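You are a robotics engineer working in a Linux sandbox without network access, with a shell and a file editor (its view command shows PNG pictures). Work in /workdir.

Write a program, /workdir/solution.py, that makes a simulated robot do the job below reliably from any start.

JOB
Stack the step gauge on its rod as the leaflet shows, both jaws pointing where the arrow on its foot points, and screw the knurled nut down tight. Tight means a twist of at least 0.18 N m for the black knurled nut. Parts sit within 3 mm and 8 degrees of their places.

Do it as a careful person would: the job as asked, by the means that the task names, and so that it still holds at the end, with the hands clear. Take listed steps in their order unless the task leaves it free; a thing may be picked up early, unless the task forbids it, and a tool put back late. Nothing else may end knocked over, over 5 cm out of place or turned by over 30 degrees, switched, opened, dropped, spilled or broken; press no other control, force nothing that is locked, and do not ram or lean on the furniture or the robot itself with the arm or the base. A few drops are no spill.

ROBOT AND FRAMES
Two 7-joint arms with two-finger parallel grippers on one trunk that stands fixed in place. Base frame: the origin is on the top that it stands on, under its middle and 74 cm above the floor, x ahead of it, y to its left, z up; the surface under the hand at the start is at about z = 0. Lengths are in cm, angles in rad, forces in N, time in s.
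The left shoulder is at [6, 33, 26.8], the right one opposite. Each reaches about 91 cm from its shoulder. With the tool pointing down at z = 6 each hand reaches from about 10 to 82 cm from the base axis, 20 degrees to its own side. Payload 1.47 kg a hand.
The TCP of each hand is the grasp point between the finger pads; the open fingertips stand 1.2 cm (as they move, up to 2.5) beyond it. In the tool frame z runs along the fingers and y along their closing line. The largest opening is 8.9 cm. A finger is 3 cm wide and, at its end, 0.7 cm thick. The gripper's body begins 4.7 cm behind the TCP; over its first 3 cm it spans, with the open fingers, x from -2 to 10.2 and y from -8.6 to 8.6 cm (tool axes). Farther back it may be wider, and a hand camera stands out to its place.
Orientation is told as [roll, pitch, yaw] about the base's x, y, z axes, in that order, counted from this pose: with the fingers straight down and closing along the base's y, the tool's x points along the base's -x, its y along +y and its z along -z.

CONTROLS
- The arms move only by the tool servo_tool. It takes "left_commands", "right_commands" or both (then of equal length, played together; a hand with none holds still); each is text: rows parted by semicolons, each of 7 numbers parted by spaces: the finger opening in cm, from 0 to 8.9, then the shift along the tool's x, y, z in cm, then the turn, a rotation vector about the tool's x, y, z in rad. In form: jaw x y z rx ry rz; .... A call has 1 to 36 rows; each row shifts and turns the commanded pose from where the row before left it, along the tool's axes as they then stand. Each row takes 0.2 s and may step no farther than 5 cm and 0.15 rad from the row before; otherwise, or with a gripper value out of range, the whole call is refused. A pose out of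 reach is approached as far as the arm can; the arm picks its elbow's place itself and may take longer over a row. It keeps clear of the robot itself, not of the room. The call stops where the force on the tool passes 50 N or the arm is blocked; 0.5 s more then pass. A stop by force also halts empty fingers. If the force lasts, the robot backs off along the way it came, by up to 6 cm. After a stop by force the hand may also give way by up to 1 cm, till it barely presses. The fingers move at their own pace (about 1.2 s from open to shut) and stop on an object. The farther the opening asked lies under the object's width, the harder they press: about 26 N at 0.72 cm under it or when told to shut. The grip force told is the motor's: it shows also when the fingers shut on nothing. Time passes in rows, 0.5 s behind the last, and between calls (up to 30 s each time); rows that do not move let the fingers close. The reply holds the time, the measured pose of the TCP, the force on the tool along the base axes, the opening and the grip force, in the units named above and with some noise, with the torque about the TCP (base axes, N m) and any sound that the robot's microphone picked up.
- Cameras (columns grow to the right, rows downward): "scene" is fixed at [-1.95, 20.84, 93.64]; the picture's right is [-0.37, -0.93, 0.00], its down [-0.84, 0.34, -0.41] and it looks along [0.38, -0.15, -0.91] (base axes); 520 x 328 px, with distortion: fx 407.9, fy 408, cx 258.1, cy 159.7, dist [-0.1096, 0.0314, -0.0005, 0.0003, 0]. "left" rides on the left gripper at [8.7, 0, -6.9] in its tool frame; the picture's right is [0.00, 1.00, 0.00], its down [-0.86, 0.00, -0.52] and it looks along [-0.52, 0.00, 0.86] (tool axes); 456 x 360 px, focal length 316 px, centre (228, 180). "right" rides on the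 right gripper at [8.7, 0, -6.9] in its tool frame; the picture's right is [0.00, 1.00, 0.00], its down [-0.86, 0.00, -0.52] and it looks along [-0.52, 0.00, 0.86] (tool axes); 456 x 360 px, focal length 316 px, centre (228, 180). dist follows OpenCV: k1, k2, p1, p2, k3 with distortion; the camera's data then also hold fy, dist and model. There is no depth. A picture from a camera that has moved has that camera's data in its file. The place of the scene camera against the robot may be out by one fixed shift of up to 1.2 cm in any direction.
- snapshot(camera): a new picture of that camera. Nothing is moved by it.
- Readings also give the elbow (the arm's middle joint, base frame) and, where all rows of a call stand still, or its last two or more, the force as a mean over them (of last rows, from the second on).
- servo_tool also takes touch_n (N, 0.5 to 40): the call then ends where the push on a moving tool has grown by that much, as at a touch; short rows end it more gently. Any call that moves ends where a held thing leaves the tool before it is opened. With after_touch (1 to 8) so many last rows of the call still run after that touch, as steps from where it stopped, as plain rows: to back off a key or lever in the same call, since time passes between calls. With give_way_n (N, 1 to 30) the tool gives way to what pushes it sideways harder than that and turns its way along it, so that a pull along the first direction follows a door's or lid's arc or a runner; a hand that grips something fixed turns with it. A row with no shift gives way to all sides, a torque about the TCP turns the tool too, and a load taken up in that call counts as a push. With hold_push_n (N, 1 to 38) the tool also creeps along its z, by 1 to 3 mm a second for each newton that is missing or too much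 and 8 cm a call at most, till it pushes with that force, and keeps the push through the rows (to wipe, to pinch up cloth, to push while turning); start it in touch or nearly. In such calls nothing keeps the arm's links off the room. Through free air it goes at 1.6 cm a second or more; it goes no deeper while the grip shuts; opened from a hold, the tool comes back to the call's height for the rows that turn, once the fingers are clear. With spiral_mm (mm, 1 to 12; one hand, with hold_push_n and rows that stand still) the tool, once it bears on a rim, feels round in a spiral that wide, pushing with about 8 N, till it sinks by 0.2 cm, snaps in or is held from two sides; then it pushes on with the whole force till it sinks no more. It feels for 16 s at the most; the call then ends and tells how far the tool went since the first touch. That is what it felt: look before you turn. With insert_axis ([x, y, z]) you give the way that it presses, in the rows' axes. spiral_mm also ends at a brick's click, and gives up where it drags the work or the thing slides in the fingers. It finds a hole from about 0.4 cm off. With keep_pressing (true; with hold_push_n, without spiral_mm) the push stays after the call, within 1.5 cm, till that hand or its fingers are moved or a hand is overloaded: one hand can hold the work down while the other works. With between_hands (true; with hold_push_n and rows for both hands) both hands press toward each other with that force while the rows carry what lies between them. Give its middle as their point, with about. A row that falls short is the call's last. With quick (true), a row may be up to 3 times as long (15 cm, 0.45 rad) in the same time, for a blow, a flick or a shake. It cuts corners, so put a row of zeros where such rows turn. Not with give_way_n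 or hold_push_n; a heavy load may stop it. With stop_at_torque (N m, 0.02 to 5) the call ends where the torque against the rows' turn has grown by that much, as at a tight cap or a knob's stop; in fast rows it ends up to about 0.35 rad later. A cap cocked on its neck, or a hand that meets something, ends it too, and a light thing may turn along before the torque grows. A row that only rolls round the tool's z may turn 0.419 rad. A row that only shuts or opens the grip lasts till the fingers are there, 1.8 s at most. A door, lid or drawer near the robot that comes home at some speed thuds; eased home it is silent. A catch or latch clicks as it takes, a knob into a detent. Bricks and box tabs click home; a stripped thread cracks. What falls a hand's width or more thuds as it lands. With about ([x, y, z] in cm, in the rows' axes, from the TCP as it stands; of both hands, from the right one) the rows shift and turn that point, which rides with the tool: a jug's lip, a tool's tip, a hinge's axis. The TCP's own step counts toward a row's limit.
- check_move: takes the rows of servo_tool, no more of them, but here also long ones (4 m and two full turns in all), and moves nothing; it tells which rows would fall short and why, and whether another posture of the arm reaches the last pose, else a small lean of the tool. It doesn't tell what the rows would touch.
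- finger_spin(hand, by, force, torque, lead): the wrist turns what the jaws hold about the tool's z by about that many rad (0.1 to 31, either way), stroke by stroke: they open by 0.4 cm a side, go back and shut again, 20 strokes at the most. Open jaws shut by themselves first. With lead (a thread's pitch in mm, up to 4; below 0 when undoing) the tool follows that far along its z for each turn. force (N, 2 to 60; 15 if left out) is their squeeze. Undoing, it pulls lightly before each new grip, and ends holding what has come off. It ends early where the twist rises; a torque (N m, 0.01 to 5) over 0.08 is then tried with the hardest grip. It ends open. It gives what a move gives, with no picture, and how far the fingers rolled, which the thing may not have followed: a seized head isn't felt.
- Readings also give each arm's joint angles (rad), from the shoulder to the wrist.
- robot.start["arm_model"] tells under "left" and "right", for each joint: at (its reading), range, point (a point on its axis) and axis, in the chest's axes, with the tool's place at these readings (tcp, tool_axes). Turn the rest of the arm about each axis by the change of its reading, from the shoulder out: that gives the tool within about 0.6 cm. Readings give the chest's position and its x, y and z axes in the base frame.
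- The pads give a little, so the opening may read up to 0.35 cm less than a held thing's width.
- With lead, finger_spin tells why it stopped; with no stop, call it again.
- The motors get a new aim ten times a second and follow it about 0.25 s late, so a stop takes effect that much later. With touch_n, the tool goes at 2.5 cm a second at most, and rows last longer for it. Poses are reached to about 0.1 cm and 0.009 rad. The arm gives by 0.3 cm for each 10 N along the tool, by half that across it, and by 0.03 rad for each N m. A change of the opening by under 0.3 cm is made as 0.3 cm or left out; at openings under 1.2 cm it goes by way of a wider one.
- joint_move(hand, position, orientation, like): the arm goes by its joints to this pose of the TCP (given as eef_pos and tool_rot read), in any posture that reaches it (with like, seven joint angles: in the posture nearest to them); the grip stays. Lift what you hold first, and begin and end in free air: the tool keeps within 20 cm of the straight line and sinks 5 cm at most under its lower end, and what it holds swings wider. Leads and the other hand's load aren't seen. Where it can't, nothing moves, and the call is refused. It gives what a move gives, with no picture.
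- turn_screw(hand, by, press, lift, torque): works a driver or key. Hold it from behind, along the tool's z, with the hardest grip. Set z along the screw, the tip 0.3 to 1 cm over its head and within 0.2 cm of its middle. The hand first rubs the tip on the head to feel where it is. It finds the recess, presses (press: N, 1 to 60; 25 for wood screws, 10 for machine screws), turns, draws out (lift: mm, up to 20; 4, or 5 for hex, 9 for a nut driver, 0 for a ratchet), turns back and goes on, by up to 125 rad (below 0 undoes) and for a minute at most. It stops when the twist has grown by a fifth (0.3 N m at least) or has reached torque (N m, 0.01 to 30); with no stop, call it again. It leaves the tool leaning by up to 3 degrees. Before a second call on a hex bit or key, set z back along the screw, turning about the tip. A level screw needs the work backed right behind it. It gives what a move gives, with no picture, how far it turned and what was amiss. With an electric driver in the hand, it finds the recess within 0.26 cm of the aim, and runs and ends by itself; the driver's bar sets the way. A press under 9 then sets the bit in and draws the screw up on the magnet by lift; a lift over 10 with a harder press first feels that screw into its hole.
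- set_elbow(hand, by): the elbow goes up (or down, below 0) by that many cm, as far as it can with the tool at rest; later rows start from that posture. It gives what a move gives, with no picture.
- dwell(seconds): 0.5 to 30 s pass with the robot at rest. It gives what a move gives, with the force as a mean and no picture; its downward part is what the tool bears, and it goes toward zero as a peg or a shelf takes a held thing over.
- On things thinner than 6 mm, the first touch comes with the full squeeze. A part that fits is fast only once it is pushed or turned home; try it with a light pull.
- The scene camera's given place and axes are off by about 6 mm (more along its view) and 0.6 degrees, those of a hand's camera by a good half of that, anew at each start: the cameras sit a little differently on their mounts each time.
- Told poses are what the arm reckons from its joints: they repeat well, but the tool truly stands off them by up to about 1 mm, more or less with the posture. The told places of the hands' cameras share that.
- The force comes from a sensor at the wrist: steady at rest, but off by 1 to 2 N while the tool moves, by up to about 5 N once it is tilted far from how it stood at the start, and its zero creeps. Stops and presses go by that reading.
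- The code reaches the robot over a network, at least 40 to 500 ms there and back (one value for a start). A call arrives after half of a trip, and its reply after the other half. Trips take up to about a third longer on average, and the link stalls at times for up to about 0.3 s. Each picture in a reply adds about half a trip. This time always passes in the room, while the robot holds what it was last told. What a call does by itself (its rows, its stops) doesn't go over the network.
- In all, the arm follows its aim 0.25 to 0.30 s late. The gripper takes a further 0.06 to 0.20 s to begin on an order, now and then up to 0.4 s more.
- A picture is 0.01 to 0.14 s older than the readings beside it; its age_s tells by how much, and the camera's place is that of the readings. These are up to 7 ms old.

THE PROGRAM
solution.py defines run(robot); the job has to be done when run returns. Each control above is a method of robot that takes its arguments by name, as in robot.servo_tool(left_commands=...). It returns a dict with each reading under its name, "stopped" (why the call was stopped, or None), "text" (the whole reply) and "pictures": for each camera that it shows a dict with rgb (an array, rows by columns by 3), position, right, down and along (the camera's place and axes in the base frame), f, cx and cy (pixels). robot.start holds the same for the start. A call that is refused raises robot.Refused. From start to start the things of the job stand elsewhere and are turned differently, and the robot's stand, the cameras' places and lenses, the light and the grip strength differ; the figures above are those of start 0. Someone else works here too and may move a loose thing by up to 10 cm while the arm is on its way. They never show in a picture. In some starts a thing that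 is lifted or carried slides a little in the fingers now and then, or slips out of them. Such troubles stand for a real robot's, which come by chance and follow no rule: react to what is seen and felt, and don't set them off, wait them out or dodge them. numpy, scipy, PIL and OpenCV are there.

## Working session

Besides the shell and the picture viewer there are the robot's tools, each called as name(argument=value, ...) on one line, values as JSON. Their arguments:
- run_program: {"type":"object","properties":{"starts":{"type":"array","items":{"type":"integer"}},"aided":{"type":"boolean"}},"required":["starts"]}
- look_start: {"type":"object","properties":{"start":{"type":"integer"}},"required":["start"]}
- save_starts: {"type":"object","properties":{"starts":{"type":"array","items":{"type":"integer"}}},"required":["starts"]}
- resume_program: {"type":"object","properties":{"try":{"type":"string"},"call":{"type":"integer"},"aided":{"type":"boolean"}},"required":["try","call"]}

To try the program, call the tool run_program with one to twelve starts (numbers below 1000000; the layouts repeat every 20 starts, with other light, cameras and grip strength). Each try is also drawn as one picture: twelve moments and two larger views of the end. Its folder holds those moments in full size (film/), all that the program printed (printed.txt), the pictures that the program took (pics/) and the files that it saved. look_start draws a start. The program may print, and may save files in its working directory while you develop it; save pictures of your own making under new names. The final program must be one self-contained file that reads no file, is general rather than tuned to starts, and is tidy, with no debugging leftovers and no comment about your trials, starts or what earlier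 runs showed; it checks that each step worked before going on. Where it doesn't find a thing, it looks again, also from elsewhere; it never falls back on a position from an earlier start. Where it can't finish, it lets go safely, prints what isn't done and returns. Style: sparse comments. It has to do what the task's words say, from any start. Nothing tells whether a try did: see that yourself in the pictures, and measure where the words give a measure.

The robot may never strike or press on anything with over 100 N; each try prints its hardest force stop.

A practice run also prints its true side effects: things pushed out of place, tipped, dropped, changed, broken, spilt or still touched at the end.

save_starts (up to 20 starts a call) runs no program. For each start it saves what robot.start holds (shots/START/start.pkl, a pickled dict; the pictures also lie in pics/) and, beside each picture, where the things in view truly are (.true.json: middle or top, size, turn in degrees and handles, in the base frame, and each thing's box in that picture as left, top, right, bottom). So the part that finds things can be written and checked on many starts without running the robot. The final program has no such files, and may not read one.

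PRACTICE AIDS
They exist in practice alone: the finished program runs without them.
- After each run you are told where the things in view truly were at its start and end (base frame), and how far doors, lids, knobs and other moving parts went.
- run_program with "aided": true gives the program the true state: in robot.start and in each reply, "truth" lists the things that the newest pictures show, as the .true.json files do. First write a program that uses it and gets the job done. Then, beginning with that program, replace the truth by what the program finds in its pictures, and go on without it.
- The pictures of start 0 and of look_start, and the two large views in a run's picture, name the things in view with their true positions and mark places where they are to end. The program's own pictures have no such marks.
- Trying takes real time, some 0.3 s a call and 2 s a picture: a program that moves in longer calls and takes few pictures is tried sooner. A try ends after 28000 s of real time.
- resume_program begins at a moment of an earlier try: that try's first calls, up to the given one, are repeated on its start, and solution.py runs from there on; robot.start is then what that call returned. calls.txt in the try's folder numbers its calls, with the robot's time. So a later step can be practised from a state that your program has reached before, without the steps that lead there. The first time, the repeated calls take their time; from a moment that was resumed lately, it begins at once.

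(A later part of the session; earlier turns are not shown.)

View /workdir/runs/011_start113/film.png

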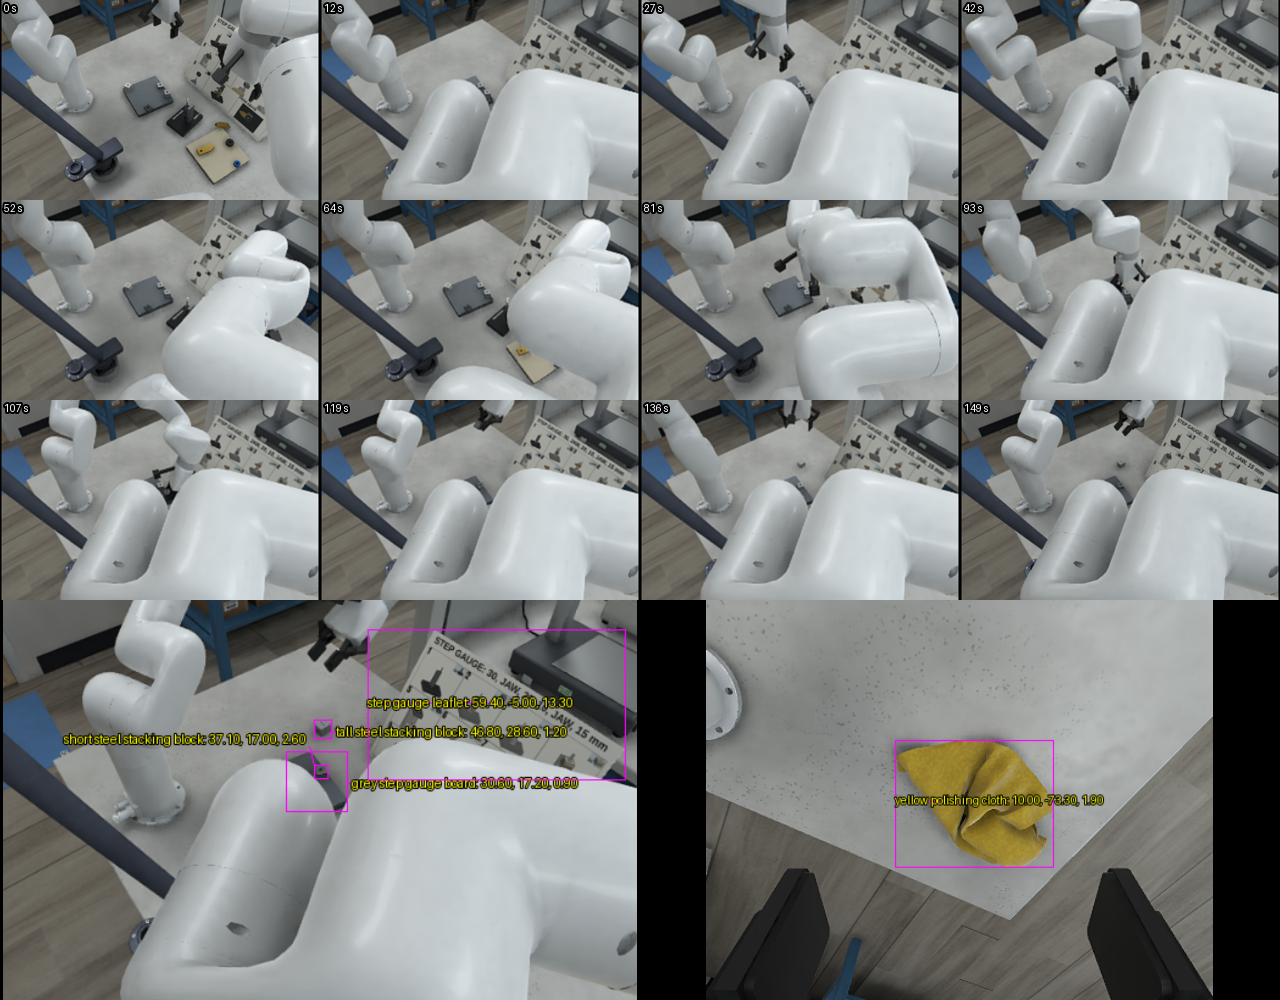

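```bash
cd /workdir; wc -l src/*.py dev/*.py; cat src/00_head.py src/10_shapes.py src/20_view.py
```

```text
  107 src/00_head.py
  143 src/10_shapes.py
  185 src/20_view.py
  218 src/22_find.py
  135 src/30_arm.py
  164 src/35_rig.py
  230 src/40_plan.py
  275 src/50_job.py
   34 dev/base.py
    6 dev/build.py
   27 dev/collect.py
   26 dev/data.py
   17 dev/exp1.py
   10 dev/exp2.py
   21 dev/kin0.py
    5 dev/load.py
   54 dev/meas.py
    9 dev/pics.py
    7 dev/sheet.py
   50 dev/spy.py
   18 dev/t_fix.py
    6 dev/t_one.py
   14 dev/t_parts.py
   21 dev/t_plan.py
 1782 total
"""Stacks the step gauge on its rod and screws the knurled nut down. Units: cm, rad, N."""
import itertools

import cv2
import numpy as np
from scipy import ndimage, sparse
from scipy.optimize import linear_sum_assignment
from scipy.spatial.transform import Rotation

HANDS = ("left", "right")
X, Y, Z = np.eye(3)
TOOL_DOWN = np.diag([-1.0, 1.0, -1.0])
CAMERA_AT = np.array([8.7, 0.0, -6.9])
CAMERA_AXES = np.array([[0.0, 1.0, 0.0], [-0.856, 0.0, -0.517], [-0.517, 0.0, 0.856]]).T
rad = np.radians


class Trouble(Exception):
    """A step did not work."""


def turn(vector):
    return Rotation.from_rotvec(vector).as_matrix()


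def turn_of(R):
    return Rotation.from_matrix(R).as_rotvec()


def unit(v):
    return v / np.maximum(np.linalg.norm(v, axis=-1, keepdims=True), 1e-9)


def heading(v):
    return np.arctan2(v[1], v[0])


class Pose:
    def __init__(self, p=(0, 0, 0), R=np.eye(3)):
        self.p, self.R = np.array(p, float), np.array(R, float)

    def __matmul__(self, other):
        return Pose(self(other.p), self.R @ other.R)

    def __call__(self, points):
        return np.asarray(points) @ self.R.T + self.p

    def inverse(self):
        return Pose(-self.R.T @ self.p, self.R.T)

    def shifted(self, by):
        return Pose(self.p + by, self.R)


class Boxes:
    """Oriented boxes: middles, axes and half sizes."""

    def __init__(self, c=(), R=(), half=()):
        self.c = np.array(c, float).reshape(-1, 3)
        self.R = np.array(R, float).reshape(-1, 3, 3)
        self.half = np.array(half, float).reshape(-1, 3)

    @classmethod
    def spanning(cls, *spans):
        s = np.sort(np.array(spans, float).reshape(-1, 3, 2), axis=2)
        return cls(s.mean(2), [np.eye(3)] * len(s), (s[..., 1] - s[..., 0]) / 2)

    def __add__(self, other):
        return Boxes(np.r_[self.c, other.c], np.r_[self.R, other.R], np.r_[self.half, other.half])

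    def at(self, pose):
        return Boxes(pose(self.c), pose.R @ self.R, self.half)

    def grown(self, by):
        return Boxes(self.c, self.R, np.maximum(self.half + by, 0.01))

    def hide(self, eye, points):
        """Which points lie behind or inside a box as seen from eye."""
        start = np.einsum("bij,bi->bj", self.R, eye - self.c)
        ray = (points.reshape(-1, 3) - eye) @ self.R
        ray[np.abs(ray) < 1e-9] = 1e-9
        middle, span = -start[:, None] / ray, self.half[:, None] / np.abs(ray)
        near, far = (middle - span).max(2), (middle + span).min(2)
        return ((near < far) & (near < 1) & (far > 0)).any(0).reshape(points.shape[:-1])

    def depth(self, points):
        """Distance of each point from the nearest box, below zero inside."""
        d = np.abs((points.reshape(1, -1, 3) - self.c[:, None]) @ self.R) - self.half[:, None]
        d = np.linalg.norm(np.maximum(d, 0), axis=2) + np.minimum(d.max(2), 0)
        return d.min(0, initial=99.0).reshape(points.shape[:-1])

    def gaps(self, others, within=3.0):
        """For each box a lower bound of its distance from the others (separating axes)."""
        out = np.full(len(self.c), float(within))
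        mine, theirs = ((np.abs(b.R) @ b.half[..., None])[..., 0] for b in (self, others))
        near = np.ones((len(self.c), len(others.c)), bool)
        for k in range(3):
            near &= np.abs(self.c[:, k, None] - others.c[:, k]) < mine[:, k, None] + theirs[:, k] + within
        i, j = np.nonzero(near)
        a, b = self.R[i].transpose(0, 2, 1), others.R[j].transpose(0, 2, 1)
        crossed = np.cross(a[:, :, None], b[:, None]).reshape(-1, 9, 3)
        axes = unit(np.concatenate([a, b, crossed], 1))
        apart = np.abs(axes @ (self.c[i] - others.c[j])[..., None]) - np.abs(axes @ self.R[i]) @ self.half[i, :, None]
        apart = (apart - np.abs(axes @ others.R[j]) @ others.half[j, :, None])[..., 0]
        apart[:, 6:][np.linalg.norm(crossed, axis=2) < 1e-3] = -99
        np.minimum.at(out, i, apart.max(1, initial=-99))
        return out


# Shapes. An edge row holds: point, tangent, the normals of both faces, outline-only flag, length it stands for.

def rectangle(x0, x1, y0, y1):
    return [(x0, y0), (x1, y0), (x1, y1), (x0, y1)]


def circle(radius, n=24, x=0.0):
    return [(x + radius * np.cos(a), radius * np.sin(a)) for a in np.arange(n) * 2 * np.pi / n]


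def line(a, b, step, first, second, outline=False, weight=1.0):
    a, b = np.array(a, float), np.array(b, float)
    length = np.linalg.norm(b - a)
    n = max(1, round(length / step))
    return [[*(a + (b - a) * (i + 0.5) / n), *unit(b - a), *first, *second, outline, weight * length / n]
            for i in range(n)]


def prism(corners, z0, z1, step, smooth=False, bottom=True):
    corners, rows = np.array(corners, float), []
    ahead = np.roll(corners, -1, 0)
    normals = np.cross(np.c_[unit(ahead - corners), np.zeros(len(corners))], Z)
    for i, (a, b) in enumerate(zip(corners, ahead)):
        rows += line([*a, z1], [*b, z1], step, Z, normals[i])
        rows += line([*a, z0], [*b, z0], step, -Z, normals[i]) if bottom else []
        rows += line([*a, z0], [*a, z1], step, normals[i - 1], normals[i], smooth)
    return rows


class Kind:
    def __init__(self, name, edges, solid, hiding=None):
        self.name, self.edges, self.solid = name, np.array(edges, float), solid
        self.hiding = solid if hiding is None else hiding


def label_edges(weight):
    marks = [(1.2, y, z) for y, z in rectangle(-1.0, 1.0, -0.32, 0.32)]
    return [row for R in (turn(Z * i * np.pi / 2) for i in range(4)) for a, b in zip(marks, np.roll(marks, 1, 0))
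            for row in line(R @ a, R @ b, 0.35, R @ X, R @ X, weight=weight)]


def drum(radius, z0, z1):
    return Boxes([(0, 0, (z0 + z1) / 2)] * 6, [turn(Z * i * np.pi / 6) for i in range(6)],
                 [(0.98 * radius, 0.26 * radius, (z1 - z0) / 2)] * 6)


class Part(Kind):
    """A plate with an outline in x and y and a bore along z through the origin; the nut has a hub underneath.

    light and red are the ranges of its colour against the table; tilted by less than topple, it falls back upright."""

    def __init__(self, name, form, outline, height, light, red=(-4, 4), label=0.0, hub=0.0):
        self.form, self.outline, self.height, self.hub = form, np.array(outline, float), height, hub
        self.tones = np.array([light, red])
        self.topple = rad(22) if hub else np.arctan2(2.3, height) - rad(24)
        low, high = self.outline.min(0), self.outline.max(0)
        self.middle, top, bottom = np.array([*(low + high) / 2, 0]), height / 2, hub - height / 2
        self.corners = np.array([[*c, z] for c in outline for z in (bottom, top)])
        edges = prism(outline, bottom, top, 0.3, form == "round") + (label_edges(label) if label else [])
        bore = circle(0.35, 12)
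        for up, (a, b) in itertools.product((1, -1), zip(bore, np.roll(bore, 1, 0))):
            edges += line([*a, up * (top - 0.05)], [*b, up * (top - 0.05)], 1, up * Z, up * Z, weight=1.5)
        solid = {"block": Boxes.spanning([-1.2, 1.2, -1.2, 1.2, -top, top]), "round": drum(high[0], bottom, top),
                 "jaw": Boxes.spanning([-3.2, 1.2, -1.2, 1.2, -top, top], [-4.2, -3.2, -1.1, 1.1, -top, top],
                                       [-5.2, -4.2, -0.75, 0.75, -top, top])}[form]
        if hub:
            rows = np.array(prism(circle(0.95), -top, bottom, 0.3, True))
            rows = rows[rows[:, 8] < 0.5]
            rim = rows[:, 12] == 0
            rows[rim, 9:12] = unit(rows[rim, 9:12] - Z)
            edges, solid = edges + rows.tolist(), solid + drum(0.95, -top, bottom)
            self.corners = np.r_[self.corners, [[*c, -top] for c in circle(0.95)]]
        super().__init__(name, edges, solid)
        spins = {"block": 4, "jaw": 1, "round": 24}[form]
        self.symmetries = np.array([turn(Z * 2 * np.pi * i / spins) @ turn(X * flip)
                                    for flip in ((0,) if hub else (0, np.pi)) for i in range(spins)])


SQUARE = rectangle(-1.2, 1.2, -1.2, 1.2)
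BLADE = [(1.2, -1.2), (1.2, 1.2), (-3.2, 1.2), (-5.2, 0.4), (-5.2, -0.4), (-3.2, -1.2)]
TALL = Part("30 mm steel block", "block", SQUARE, 3.0, (-60, 50), label=0.5)
WHITE = Part("20 mm ceramic block", "block", SQUARE, 2.0, (-40, 50))
SHORT = Part("15 mm steel block", "block", SQUARE, 1.5, (-60, 50), label=0.5)
CARBIDE = Part("10 mm carbide block", "block", SQUARE, 1.0, (-95, -32), label=0.7)
JAW = Part("jaw", "jaw", BLADE, 1.0, (-95, 60), (6, 30))
COLLAR = Part("collar", "round", circle(1.09), 1.0, (-105, 10), (-35, -8))
NUT = Part("nut", "round", circle(1.39), 1.6, (-170, -78), hub=0.42)
STACK = (TALL, JAW, WHITE, CARBIDE, JAW, SHORT, COLLAR, NUT)

# The foot's origin lies under the rod, its fence stands toward +y and its arrow points along -x.
PLATE_TOP, FENCE_TOP, ROD_TOP, BOARD_TOP = 2.0, 11.2, 14.6, 1.8
FOOT = Kind("foot",
            prism(rectangle(-6, 6, -4.24, 4.24), 0, PLATE_TOP - 0.06, 0.6, bottom=False)
            + prism(rectangle(-1.5, 1.5, 1.42, 2.32), PLATE_TOP, FENCE_TOP - 0.02, 0.4, bottom=False)
            + [row for row in prism(circle(0.29), PLATE_TOP + 3, ROD_TOP - 0.1, 0.5, True, False) if row[12]],
            Boxes.spanning([-6, 6, -4.25, 4.25, 0, PLATE_TOP], [-1.5, 1.5, 1.4, 2.33, 0, FENCE_TOP],
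                           [-0.3, 0.3, -0.3, 0.3, 0, ROD_TOP]),
            Boxes.spanning([-6, 6, -4.25, 4.25, 0, PLATE_TOP - 0.05], [-1.5, 1.5, 1.42, 2.32, 0, FENCE_TOP],
                           [-0.22, 0.22, -0.22, 0.22, 0, ROD_TOP]))
BOARD = Kind("board",
             [row for R in (turn(Z * i * np.pi / 2) for i in range(4))
              for row in line(R @ [7.97, -7, BOARD_TOP - 0.06], R @ [7.97, 7, BOARD_TOP - 0.06], 0.7, Z, R @ X, True)],
             Boxes.spanning([-8, 8, -7.6, 7.6, 0, BOARD_TOP], [-7.6, 7.6, -8, 8, 0, BOARD_TOP]))


def leaflet_kind():
    face = Pose((0, 0, 0.2), turn(X * rad(62)))
    strokes = [(-20.3, v, 20.3, v) for v in (0.8, 9.4, 18.0)] + [(-21, 0, 21, 0), (-21, 0, -21, 20), (21, 0, 21, 20)]
    strokes += [(-10.15, 0.8, -10.15, 20), (0, 9.4, 0, 20), (10.15, 9.4, 10.15, 20), (5.1, 0.8, 5.1, 9.4)]
    strokes += 2 * [(8, 1.15, 17.7, 1.15), (8, 7.7, 17.7, 7.7), (8, 1.15, 8, 7.7), (17.7, 1.15, 17.7, 7.7)]
    edges = [row for u0, v0, u1, v1 in strokes
             for row in line(face([u0, v0, 0]), face([u1, v1, 0]), 2.5, face.R @ Z, face.R @ Z)]
    sheet = Boxes.spanning([-21, 21, 0, 30, -0.6, 0]).at(face)
    return Kind("leaflet", edges, sheet.grown(0.5) + Boxes.spanning([-21, 21, 1, 20, 0, 1], [-21, 21, 10, 20, 0, 20]), sheet)


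LEAFLET = leaflet_kind()
FLAT, FREE = np.eye(6)[:, [0, 1, 5]], np.eye(6)


class Thing:
    """A kind at a pose; ways holds the motions (shift, turn) that a fit may give it."""

    def __init__(self, kind, pose, ways=FLAT):
        self.kind, self.pose, self.ways, self.score, self.share = kind, pose, ways, 0.0, 0.0

    @property
    def middle(self):
        return self.pose(self.kind.middle)

    @property
    def tilt(self):
        return np.arccos(np.clip((self.kind.symmetries[:, :, 2] @ self.pose.R[2]).max(), -1, 1))


def solids(things):
    return sum((t.kind.solid.at(t.pose) for t in things), Boxes())


def hiders(things):
    return sum((t.kind.hiding.at(t.pose) for t in things), Boxes()).grown(-0.03)


# Pictures

CHANNELS = np.array([[35.0, 35, 35], [20, 0, -20], [-10, 20, -10]])
BINS = 8
NORMALS = np.arange(BINS) * np.pi / BINS
CHANCE = 0.33


def sample(image, uv):
    flat = np.asarray(uv, np.float32).reshape(-1, 2)
    rows = np.resize(flat, (len(flat) // 1024 + 1, 1024, 2)) if len(flat) else np.zeros((1, 1, 2), np.float32)
    out = cv2.remap(image, rows, None, cv2.INTER_LINEAR, borderMode=cv2.BORDER_REPLICATE)
    return out.reshape(-1, *image.shape[2:])[:len(flat)].reshape(uv.shape[:-1] + image.shape[2:])


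class View:
    """A picture of a hand camera, with a map of its edges by direction."""

    def __init__(self, picture, arm):
        self.arm, self.tool = arm, arm.pose
        self.mount = Pose(picture["position"], np.array([picture[k] for k in ("right", "down", "along")]).T)
        self.f, self.centre = picture["f"], np.array([picture["cx"], picture["cy"]]) - 0.5
        self.fingers = finger_boxes(arm.span + 0.3 if arm.held else arm.width).at(arm.pose)
        self.held = arm.held.solid.at(arm.pose @ arm.grasp) if arm.held else Boxes()
        rgb = cv2.GaussianBlur(picture["rgb"].astype(np.float32), (0, 0), 0.7) + 40
        self.size = np.array(rgb.shape[1::-1])
        self.image, self.tone = cv2.transform(rgb, CHANNELS), cv2.transform(np.log(rgb), CHANNELS)
        self.gain = 1 / cv2.GaussianBlur(rgb.mean(2), (0, 0), 5)
        self.table = np.median(self.tone[rgb[..., 1] >= np.median(rgb[..., 1])][::7], 0)
        self.edges = self.edge_maps()

    def edge_maps(self):
        dx, dy = (cv2.Sobel(self.image, -1, *d, scale=1 / 8) for d in ((1, 0), (0, 1)))
        x, y = np.meshgrid(np.arange(-4, 5), np.arange(-4, 5))
        slopes, ridges = [], []
        for c, s in zip(np.cos(NORMALS), np.sin(NORMALS)):
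            across, along = x * c + y * s, y * c - x * s
            stroke = np.exp(-(across / 0.6) ** 2 - (along / 2.6) ** 2)
            slope = cv2.filter2D(dx * float(c) + dy * float(s), -1, stroke / stroke.sum())
            slope = np.sqrt(cv2.transform(slope * slope, np.ones((1, 3))))
            beside = np.exp(-((np.abs(across) - 2.2) / 0.6) ** 2 - (along / 0.8) ** 2)
            crest = cv2.dilate(slope, ((np.abs(along) < 0.6) & (np.abs(across) < 1.6)).astype(np.uint8))
            ridges.append(self.gain * np.maximum(slope - cv2.filter2D(slope, -1, beside / beside.sum()), 0))
            slopes.append((slope, crest))
        (slope, crest), ridge = np.swapaxes(slopes, 0, 1), np.array(ridges)
        floor = 0.5 + 1.5 * float(np.median((slope * self.gain)[:, ::4, ::4]))
        own = (slope / (slope.max(0) + 1e-6) * (slope / (crest + 1e-6)) ** 2) ** 2
        return ridge ** 2 / (ridge ** 2 + floor ** 2) * own

    @property
    def eye(self):
        return self.mount @ Pose(self.arm.lens[:3], turn(self.arm.lens[3:]))

    def project(self, points):
        eye = self.eye
        q = (points - eye.p) @ eye.R
        return q[..., :2] / np.maximum(q[..., 2:], 0.1) * self.f + self.centre

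    def scale(self, point):
        return self.f / max(1.0, (point - self.eye.p) @ self.eye.R[:, 2])

    def shows(self, points, cover=Boxes()):
        uv = self.project(points)
        inside = ((uv > 3) & (uv < self.size - 4)).all(-1)
        return inside & ~(self.fingers.grown(0.08) + self.held + cover).hide(self.eye.p, points)

    def trace(self, edges, R, p):
        """Edge points for one or many rotations: places, pixels, pixel normals and visible length in cm."""
        back = np.swapaxes(R, -1, -2)
        points = edges[:, :3] @ back + p
        sight = unit(self.eye.p - points)
        first, second = [((edges[:, k:k + 3] @ back) * sight).sum(-1) for k in (6, 9)]
        facing = np.where(edges[:, 12] > 0, (first > 0) != (second > 0), (first > 0) | (second > 0))
        facing &= (edges[:, 6:9] != edges[:, 9:12]).any(1) | (first > 0.2)
        tangent = edges[:, 3:6] @ back
        uv = self.project(points)
        along = unit(self.project(points + 0.01 * tangent) - uv)
        length = edges[:, 13] * np.linalg.norm(np.cross(tangent, sight), axis=-1) * facing
        return points, uv, along[..., ::-1] * [-1, 1], length

    def visible(self, thing, cover):
        points, uv, normal, length = self.trace(thing.kind.edges, thing.pose.R, thing.pose.p)
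        if not isinstance(thing.kind, Part):
            cover = cover + hiders([thing]).grown(-0.04)
        keep = length > 0.01
        keep[keep] = self.shows(points[keep], cover)
        return points[keep], uv[keep], normal[keep], length[keep]

    def strength(self, uv, normal, maps=None):
        maps = self.edges if maps is None else maps
        u, v = np.moveaxis(np.clip(np.round(uv), 0, self.size - 1).astype(int), -1, 0)
        return maps[bin_of(normal), v, u]

    def widened(self, pixels):
        size = 2 * max(1, round(pixels)) + 1
        return np.array([cv2.blur(cv2.dilate(m, np.ones((size, size))), (size, size)) for m in self.edges])

    def patch(self, spot, axes, cell, half):
        """The edge maps beyond chance around spot, widened, on a grid across the line of sight."""
        steps = np.arange(-2 * half, 2 * half + 1) * cell / 2
        uv = self.project(spot + steps[:, None] * axes[0] + steps[:, None, None] * axes[1])
        fine = np.array([sample(m, uv) for m in self.edges])
        fine = np.maximum(fine, 0.8 * np.maximum(np.roll(fine, 1, 0), np.roll(fine, -1, 0)))
        wide = np.array([cv2.GaussianBlur(cv2.dilate(m, np.ones((3, 3))), (0, 0), 0.8) for m in fine])
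        return ((wide - CHANCE) * ((uv > 0) & (uv < self.size)).all(-1))[:, ::2, ::2].astype(np.float32)

    def silhouette(self, boxes):
        mask = np.zeros(self.size[::-1], np.uint8)
        signs = np.array(list(itertools.product((-1, 1), repeat=3)))
        for c, R, half in zip(boxes.c, boxes.R, boxes.half):
            corners = c + signs * half @ R.T
            ahead = (corners - self.eye.p) @ self.eye.R[:, 2] > 0.5
            if ahead.sum() > 2:
                cv2.fillConvexPoly(mask, cv2.convexHull(np.round(self.project(corners[ahead])).astype(np.int32)), 1)
        return mask > 0

    def offsets(self, uv, normal, reach):
        """How far along each normal the picture's edge lies, and how clear it is."""
        steps = np.arange(-reach - 0.5, reach + 0.6, 0.25)
        along = normal[:, None, ::-1] * [-1, 1]
        profile = sum(sample(self.image, uv[:, None] + steps[:, None] * normal[:, None] + k * along) for k in (-1.2, 0, 1.2))
        slope, steps = np.linalg.norm(profile[:, 4:] - profile[:, :-4], axis=2) / 3, steps[2:-2]
        slope = ndimage.gaussian_filter1d(slope, 1.2, axis=1, mode="nearest") * sample(self.gain, uv)[:, None]
        peak = np.zeros(slope.shape, bool)
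        peak[:, 1:-1] = (slope[:, 1:-1] >= slope[:, 2:]) & (slope[:, 1:-1] >= slope[:, :-2])
        merit = peak * slope / (slope + 8) * np.exp(-(steps / reach) ** 2)
        best, rows = np.clip(merit.argmax(1), 1, len(steps) - 2), np.arange(len(uv))
        a, b, c = (slope[rows, best + k] for k in (-1, 0, 1))
        fine = np.clip((a - c) / np.minimum(a - 2 * b + c, -1e-6), -1, 1) / 8
        return steps[best] + fine, peak.any(1) * b ** 2 / (b ** 2 + 16)


def bin_of(normal):
    return np.round(np.arctan2(normal[..., 1], normal[..., 0]) * BINS / np.pi).astype(int) % BINS


def fit(things, views, reaches, cover=Boxes(), lenses=()):
    """Draws the things' edges onto the pictures' edges; also corrects the cameras of the arms in lenses."""
    ends = np.cumsum([0] + [t.ways.shape[1] for t in things] + [6] * len(lenses))
    spread = np.array([0.4] * 3 + [0.008] * 3)
    for reach in reaches:
        rows, gaps, weights = [], [], []
        for (i, thing), view in itertools.product(enumerate(things), views):
            points, uv, normal, length = view.visible(thing, cover + hiders(things[:i] + things[i + 1:]))
            if len(uv) < 3:
                continue
            gap, clear = view.offsets(uv, normal, reach)
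            eye = view.eye
            q = (points - eye.p) @ eye.R
            a = np.c_[normal, -(normal * q[:, :2]).sum(1) / q[:, 2]] * view.f / q[:, 2:]
            b = a @ eye.R.T
            J = np.zeros((len(uv), ends[-1]))
            J[:, ends[i]:ends[i + 1]] = np.c_[b, np.cross(points - thing.pose.p, b)] @ thing.ways
            if view.arm in lenses:
                k = len(things) + lenses.index(view.arm)
                J[:, ends[k]:ends[k + 1]] = np.c_[-a, np.cross(a, q)]
            rows.append(J)
            gaps.append(gap)
            weights.append(clear * np.minimum(length, 0.4))
        if not rows:
            return
        J, gap, weight = np.concatenate(rows), np.concatenate(gaps), np.concatenate(weights)
        stiff = np.concatenate([np.abs(t.ways).T @ [2, 2, 2, 5, 5, 5] for t in things] + [0.3 / spread ** 2] * len(lenses))
        wish = np.concatenate([np.zeros(ends[len(things)])] + [-arm.lens for arm in lenses])
        step = np.zeros(ends[-1])
        for width in (0.7, 0.4, 0.25):
            w = weight / (1 + ((gap - J @ step) / (width * reach)) ** 2)
            step = np.linalg.solve(J.T * w @ J + np.diag(stiff), J.T @ (w * gap) + stiff * wish)
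        for thing, a, b in zip(things, ends, ends[1:]):
            motion = thing.ways @ step[a:b]
            thing.pose = Pose(thing.pose.p + motion[:3], turn(motion[3:]) @ thing.pose.R)
        for arm, a in zip(lenses, ends[len(things):]):
            arm.lens = arm.lens + step[a:a + 6]


def evidence(thing, views, cover=Boxes()):
    """Edge length per picture that is found beyond chance, and the share of the visible edges that is found."""
    found = total = 0.0
    for view in views:
        _, uv, normal, length = view.visible(thing, cover)
        strength = np.max([view.strength(uv + k * normal, normal) * (1 - 0.15 * abs(k)) for k in (-1.4, -0.7, 0, 0.7, 1.4)], 0)
        found, total = found + strength @ length, total + length.sum()
    return (found - CHANCE * total) / len(views), found / max(total, 1.0)
```

```bash
cd /workdir; cat src/22_find.py
```

```text
# Finding things

def table_grid(xs, ys, z):
    return np.array([(x, y, z) for x in xs for y in ys], float)


def find_fixture(kind, views, xs, ys, yaws):
    """The best place on the table for a large thing, searched on a grid."""
    edges = kind.edges[kind.edges[:, 12] == 0][::2] if kind is FOOT else kind.edges[::1 + len(kind.edges) // 130]
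    grid = table_grid(xs, ys, 0)
    scores = np.zeros((len(yaws), len(grid)))
    for view in views:
        maps = view.widened(0.4 * view.scale(grid.mean(0)))
        maps -= maps.mean() + 0.1
        for i, yaw in enumerate(yaws):
            points, _, normal, length = view.trace(edges, turn(Z * yaw), grid.mean(0))
            uv = view.project(points[length > 0] + (grid - grid.mean(0))[:, None])
            inside = ((uv > 0) & (uv < view.size)).all(-1)
            scores[i] += (view.strength(uv, normal[length > 0], maps) * inside) @ length[length > 0]
    tried = []
    for _ in range(8):
        i, j = np.unravel_index(scores.argmax(), scores.shape)
        scores[np.ix_(np.cos(yaws - yaws[i]) > 0.97, np.linalg.norm(grid - grid[j], axis=1) < 2.5)] = -np.inf
        thing = Thing(kind, Pose(grid[j], turn(Z * yaws[i])))
        fit([thing], views, (8, 6, 4))
        for view in views:
            copy = Thing(kind, thing.pose)
            fit([copy], [view], (5, 3))
            thing.score += evidence(copy, [view])[0] / len(views)
        tried.append(thing)
    return max(tried, key=lambda t: t.score)


def find_boards(views, others):
    """The grey board is a square that is bluer than the table, the beige one a redder square."""
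    xs, ys = np.arange(4, 62, 0.4), np.arange(-58, 58, 0.4)
    grid, total, count = table_grid(xs, ys, BOARD_TOP), 0.0, 0.0
    for view in views:
        seen = view.shows(grid, solids(others))
        red = sample(view.tone, view.project(grid))[:, 1]
        total, count = total + (red - np.median(red[seen])) * seen, count + seen
    tint = np.clip(total / np.maximum(count, 1), -1.8, 3.0).reshape(len(xs), -1).astype(np.float32)
    yaws, offsets = rad(np.arange(0, 90, 3)), table_grid(np.arange(-36, 37) * 0.4, np.arange(-36, 37) * 0.4, 0)
    scores = []
    for yaw in yaws:
        reach = np.abs(offsets @ turn(Z * yaw)).max(1).reshape(73, 73)
        inner, outer = reach < 8, (reach >= 8) & (reach < 10)
        scores.append(cv2.filter2D(tint, -1, inner / inner.sum() - outer / outer.sum()).ravel())
    boards = []
    for signed in (-np.array(scores), np.array(scores)):
        i, j = np.unravel_index(signed.argmax(), signed.shape)
        boards.append(Thing(BOARD, Pose(grid[j] * [1, 1, 0], turn(Z * yaws[i]))))
        boards[-1].score = signed[i, j]
    return boards


def unexplained(views, things, grid):
    """For points over the table: how many edges and how much brass no known thing accounts for."""
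    boards = [t for t in things if t.kind is BOARD]
    bulk = solids([t for t in things if t.kind is not BOARD]).grown(0.25) + BASES
    total, count = np.zeros((2, len(grid))), np.zeros(len(grid))
    for view in views:
        maps, blind = view.edges.copy(), view.silhouette(bulk + view.fingers.grown(0.2) + view.held.grown(0.3))
        for board, side in itertools.product(boards, range(4)):
            face = board.pose @ Pose(R=turn(Z * side * np.pi / 2))
            band = view.silhouette(Boxes.spanning([7.6, 8.4, -8.3, 8.3, 0, BOARD_TOP]).at(face))
            ends = view.project(face([[8, -8, 1], [8, 8, 1]]))
            k = bin_of((ends[1] - ends[0])[::-1] * [-1, 1])
            maps[(k + np.arange(-1, 2)) % BINS] *= ~band
        scale = view.scale(grid.mean(0))
        dense = np.array([cv2.GaussianBlur(m ** 2 * ~blind, (0, 0), 0.9 * scale) for m in maps])
        dense = np.sqrt(dense * np.roll(dense, BINS // 2, 0)).sum(0) * scale
        brass = np.float32(12) * ((view.tone[..., 1] > view.table[1] + 7) & ~blind)
        uv = view.project(grid)
        seen = view.shows(grid) & (sample(blind.astype(np.float32), uv) < 0.5)
        total += np.array([sample(dense, uv), sample(cv2.GaussianBlur(brass, (0, 0), 1.3 * scale), uv)]) * seen
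        count += seen
    return total / (count + 0.5)


def attitudes(part):
    """Rotations that cover every way the part can lie, about 11 degrees apart."""
    step = 0.2 if part.form != "jaw" else 0.15
    if part.form == "jaw":
        ups = [(p, r) for p in np.arange(-5, 6) * step for r in np.linspace(0, np.pi, 10, endpoint=False)]
        leans = [turn(Y * p) @ turn(X * r) for p, r in ups]
    else:
        spins = {"block": np.pi / 2, "round": 0.01}[part.form]
        leans = [turn(X * tilt) @ turn(Z * spin) for tilt in np.arange(17 if part.hub else 9) * np.pi / 16
                 for spin in np.linspace(0, spins, max(1, round(np.sin(tilt) * spins / step)), endpoint=False)]
    yaws = turn(np.linspace(0, 2 * np.pi, round(2 * np.pi / step / 4) * 4, endpoint=False)[:, None] * Z)
    return (yaws[:, None] @ np.array(leans)).reshape(-1, 3, 3).astype(np.float32)


ATTITUDES = {part: attitudes(part) for part in STACK}


def guesses(part, spot, views, count=3):
    """The poses near spot whose edges suit the pictures best."""
    cell, play = 0.25, 10
    rotations, edges = ATTITUDES[part], part.edges[::2].astype(np.float32)
    half = int(np.linalg.norm(part.corners - part.middle, axis=1).max() / cell) + 1
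    steps = np.array(list(itertools.product(np.arange(-4, 5) * 0.4, np.arange(-4, 5) * 0.4, np.arange(-3, 5) * 0.4)))
    scores = np.zeros((len(rotations), len(steps)), np.float32)
    for view in views:
        sight = unit(view.eye.p - spot)
        right = unit(np.cross(sight, view.eye.R[:, 1]))
        axes = np.array([right, np.cross(right, sight), sight], np.float32)
        local = axes @ rotations
        u, v = np.moveaxis(np.round(local[:, :2] @ (edges[:, :3] - part.middle).T / cell).astype(int) + half, 1, 0)
        du, dv = np.moveaxis(local[:, :2] @ edges[:, 3:6].T, 1, 0)
        first, second = (local[:, 2] @ edges[:, k:k + 3].T > 0.05 for k in (6, 9))
        length = 2 * edges[:, 13] * np.hypot(du, dv) * np.where(edges[:, 12] > 0, first != second, first | second)
        bins = np.round(np.arctan2(du, -dv) * BINS / np.pi).astype(int) % BINS
        side, seen = 2 * half + 1, length > 0
        template = sparse.csr_matrix((length[seen], ((bins * side + v) * side + u)[seen], np.r_[0, seen.sum(1).cumsum()]),
                                     (len(rotations), BINS * side * side))
        patch = view.patch(spot, axes, cell, half + play)
        windows = np.lib.stride_tricks.sliding_window_view(patch, (2 * play + 1,) * 2, (1, 2))
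        shift = np.clip(np.round(steps @ axes[:2].T / cell).astype(int) + play, 0, 2 * play)
        scores += (template @ windows.reshape(BINS * side * side, -1))[:, shift[:, 1] * (2 * play + 1) + shift[:, 0]]
    lowest = (rotations[:, 2] @ (part.corners - part.middle).T).min(1)[:, None] + spot[2] + steps[:, 2]
    scores[(lowest < -0.45) | (lowest > BOARD_TOP + 0.6)] = -np.inf
    for _ in range(count):
        i, j = np.unravel_index(scores.argmax(), scores.shape)
        R = turn(turn_of(rotations[i]))
        yield Thing(part, Pose(spot + steps[j] - R @ part.middle, R), FREE)
        alike = (rotations.reshape(-1, 9) @ (R @ part.symmetries).reshape(-1, 9).T).max(1) > 1 + 2 * np.cos(0.45)
        scores[alike] = -np.inf


def colour_fault(thing, views, cover):
    """How far the colour of a part lies outside the range of its kind."""
    part, rows = thing.kind, []
    ring = np.array([[*c, 0] for c in part.outline[::len(part.outline) // 4]])
    for view in views:
        face = np.sign((view.eye.p - thing.pose.p) @ thing.pose.R[:, 2]) * part.height / 2 * Z
        points = thing.pose(np.r_[0.6 * ring + face, 0.5 * ring])
        seen = view.shows(points, cover)
        if seen.sum() > 3:
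            rows.append(np.median(sample(view.tone, view.project(points[seen])), 0)[:2] - view.table[:2])
    tone = np.median(rows, 0) if rows else part.tones.mean(1)
    return np.abs(tone - np.clip(tone, *part.tones.T)) @ [0.1, 0.7]


def ground(boards, point):
    """Height of what lies under a point."""
    return BOARD_TOP * (solids(boards).depth(np.array([*point[:2], 0.9])) < 0)


def laid_flat(part, R):
    """The rotation nearest to R in which the part lies on a face, or on its rim."""
    up = R[2]
    faces = [Z, -Z] + {"block": [X, -X, Y, -Y], "jaw": [Y, -Y], "round": [unit(up * [1, 1, 0])]}[part.form]
    face = R @ max(faces, key=lambda f: f @ up)
    return turn(unit(np.cross(face, Z)) * np.arccos(min(1.0, face[2]))) @ R


def standing(part, R, middle, height):
    """The pose with this rotation whose middle is over the given one and whose lowest point is at height."""
    return Pose([*(middle - R @ part.middle)[:2], height - (part.corners @ R[2]).min()], R)


def refined(thing, views, others):
    """Fits a part to the pictures, freely and lying flat, and rates it by edges, colour and support."""
    part, cover = thing.kind, hiders(others)
    free = Thing(part, thing.pose, FREE)
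    fit([free], views, (4, 3, 2, 1.5), cover)
    options, R = [free], laid_flat(part, free.pose.R)
    flat = Thing(part, standing(part, R, free.middle, ground([t for t in others if t.kind is BOARD], free.middle)))
    if np.linalg.norm(turn_of(R @ free.pose.R.T)) < 0.3 and abs(flat.middle[2] - free.middle[2]) < 0.6:
        fit([flat], views, (3, 2, 1.5), cover)
        options.append(flat)
    for option in options:
        gap = min(option.pose(part.corners)[:, 2].min(), solids([option]).gaps(solids(others)).min())
        option.score, option.share = evidence(option, views, cover)
        option.score += 0.4 * (option is flat) - 8 * max(0.0, abs(gap) - 0.15)
    best = max(options, key=lambda t: t.score)
    best.score -= colour_fault(best, views, cover)
    return best


def best_views(views, spot, others, count=5):
    cover = hiders([t for t in others if t.kind is not BOARD])
    around = spot + np.array([X, -X, Y, -Y]) + 0.3 * Z
    return sorted((v for v in views if v.shows(around, cover).sum() > 2), key=lambda v: -v.scale(spot))[:count]


def read_spot(spot, kinds, views, others):
    """For each kind its best pose near spot."""
    return {kind: max((refined(guess, views, others) for guess in guesses(kind, spot, views)), key=lambda t: t.score)
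            for kind in kinds}


def find_parts(wanted, views, known):
    """Searches the pictures for the wanted parts, and returns those that it finds."""
    grid = table_grid(np.arange(2, 62, 0.4), np.arange(-62, 62, 0.4), BOARD_TOP)
    clutter, brass = unexplained(views, known, grid)
    spots, taken = [], []
    for heat, group in ((brass, [k for k in wanted if k is JAW]), (clutter, [k for k in wanted if k is not JAW])):
        for _ in range(len(group) and len(group) + 4):
            spot = grid[heat.argmax()]
            near = best_views(views, spot, known)
            if heat.max() > 2.0 and len(near) > 1:
                options = read_spot(spot, set(group), near, known + taken)
                best = max(options.values(), key=lambda t: t.score)
                if best.score > 1.5:
                    spots.append(options)
                    taken.append(best)
                    beside = solids([best]).depth(grid * [1, 1, 0] + best.middle[2] * Z) < 1.2
                    clutter[beside] = brass[beside] = 0
            heat[np.linalg.norm(grid - spot, axis=1) < 1.6] = 0
    if not spots:
        return []
    scores = np.array([[max(0.0, s[k].score) if k in s else 0.0 for k in wanted] for s in spots])
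    return [spots[i][wanted[j]] for i, j in zip(*linear_sum_assignment(-scores)) if scores[i, j] > 1.5]
```

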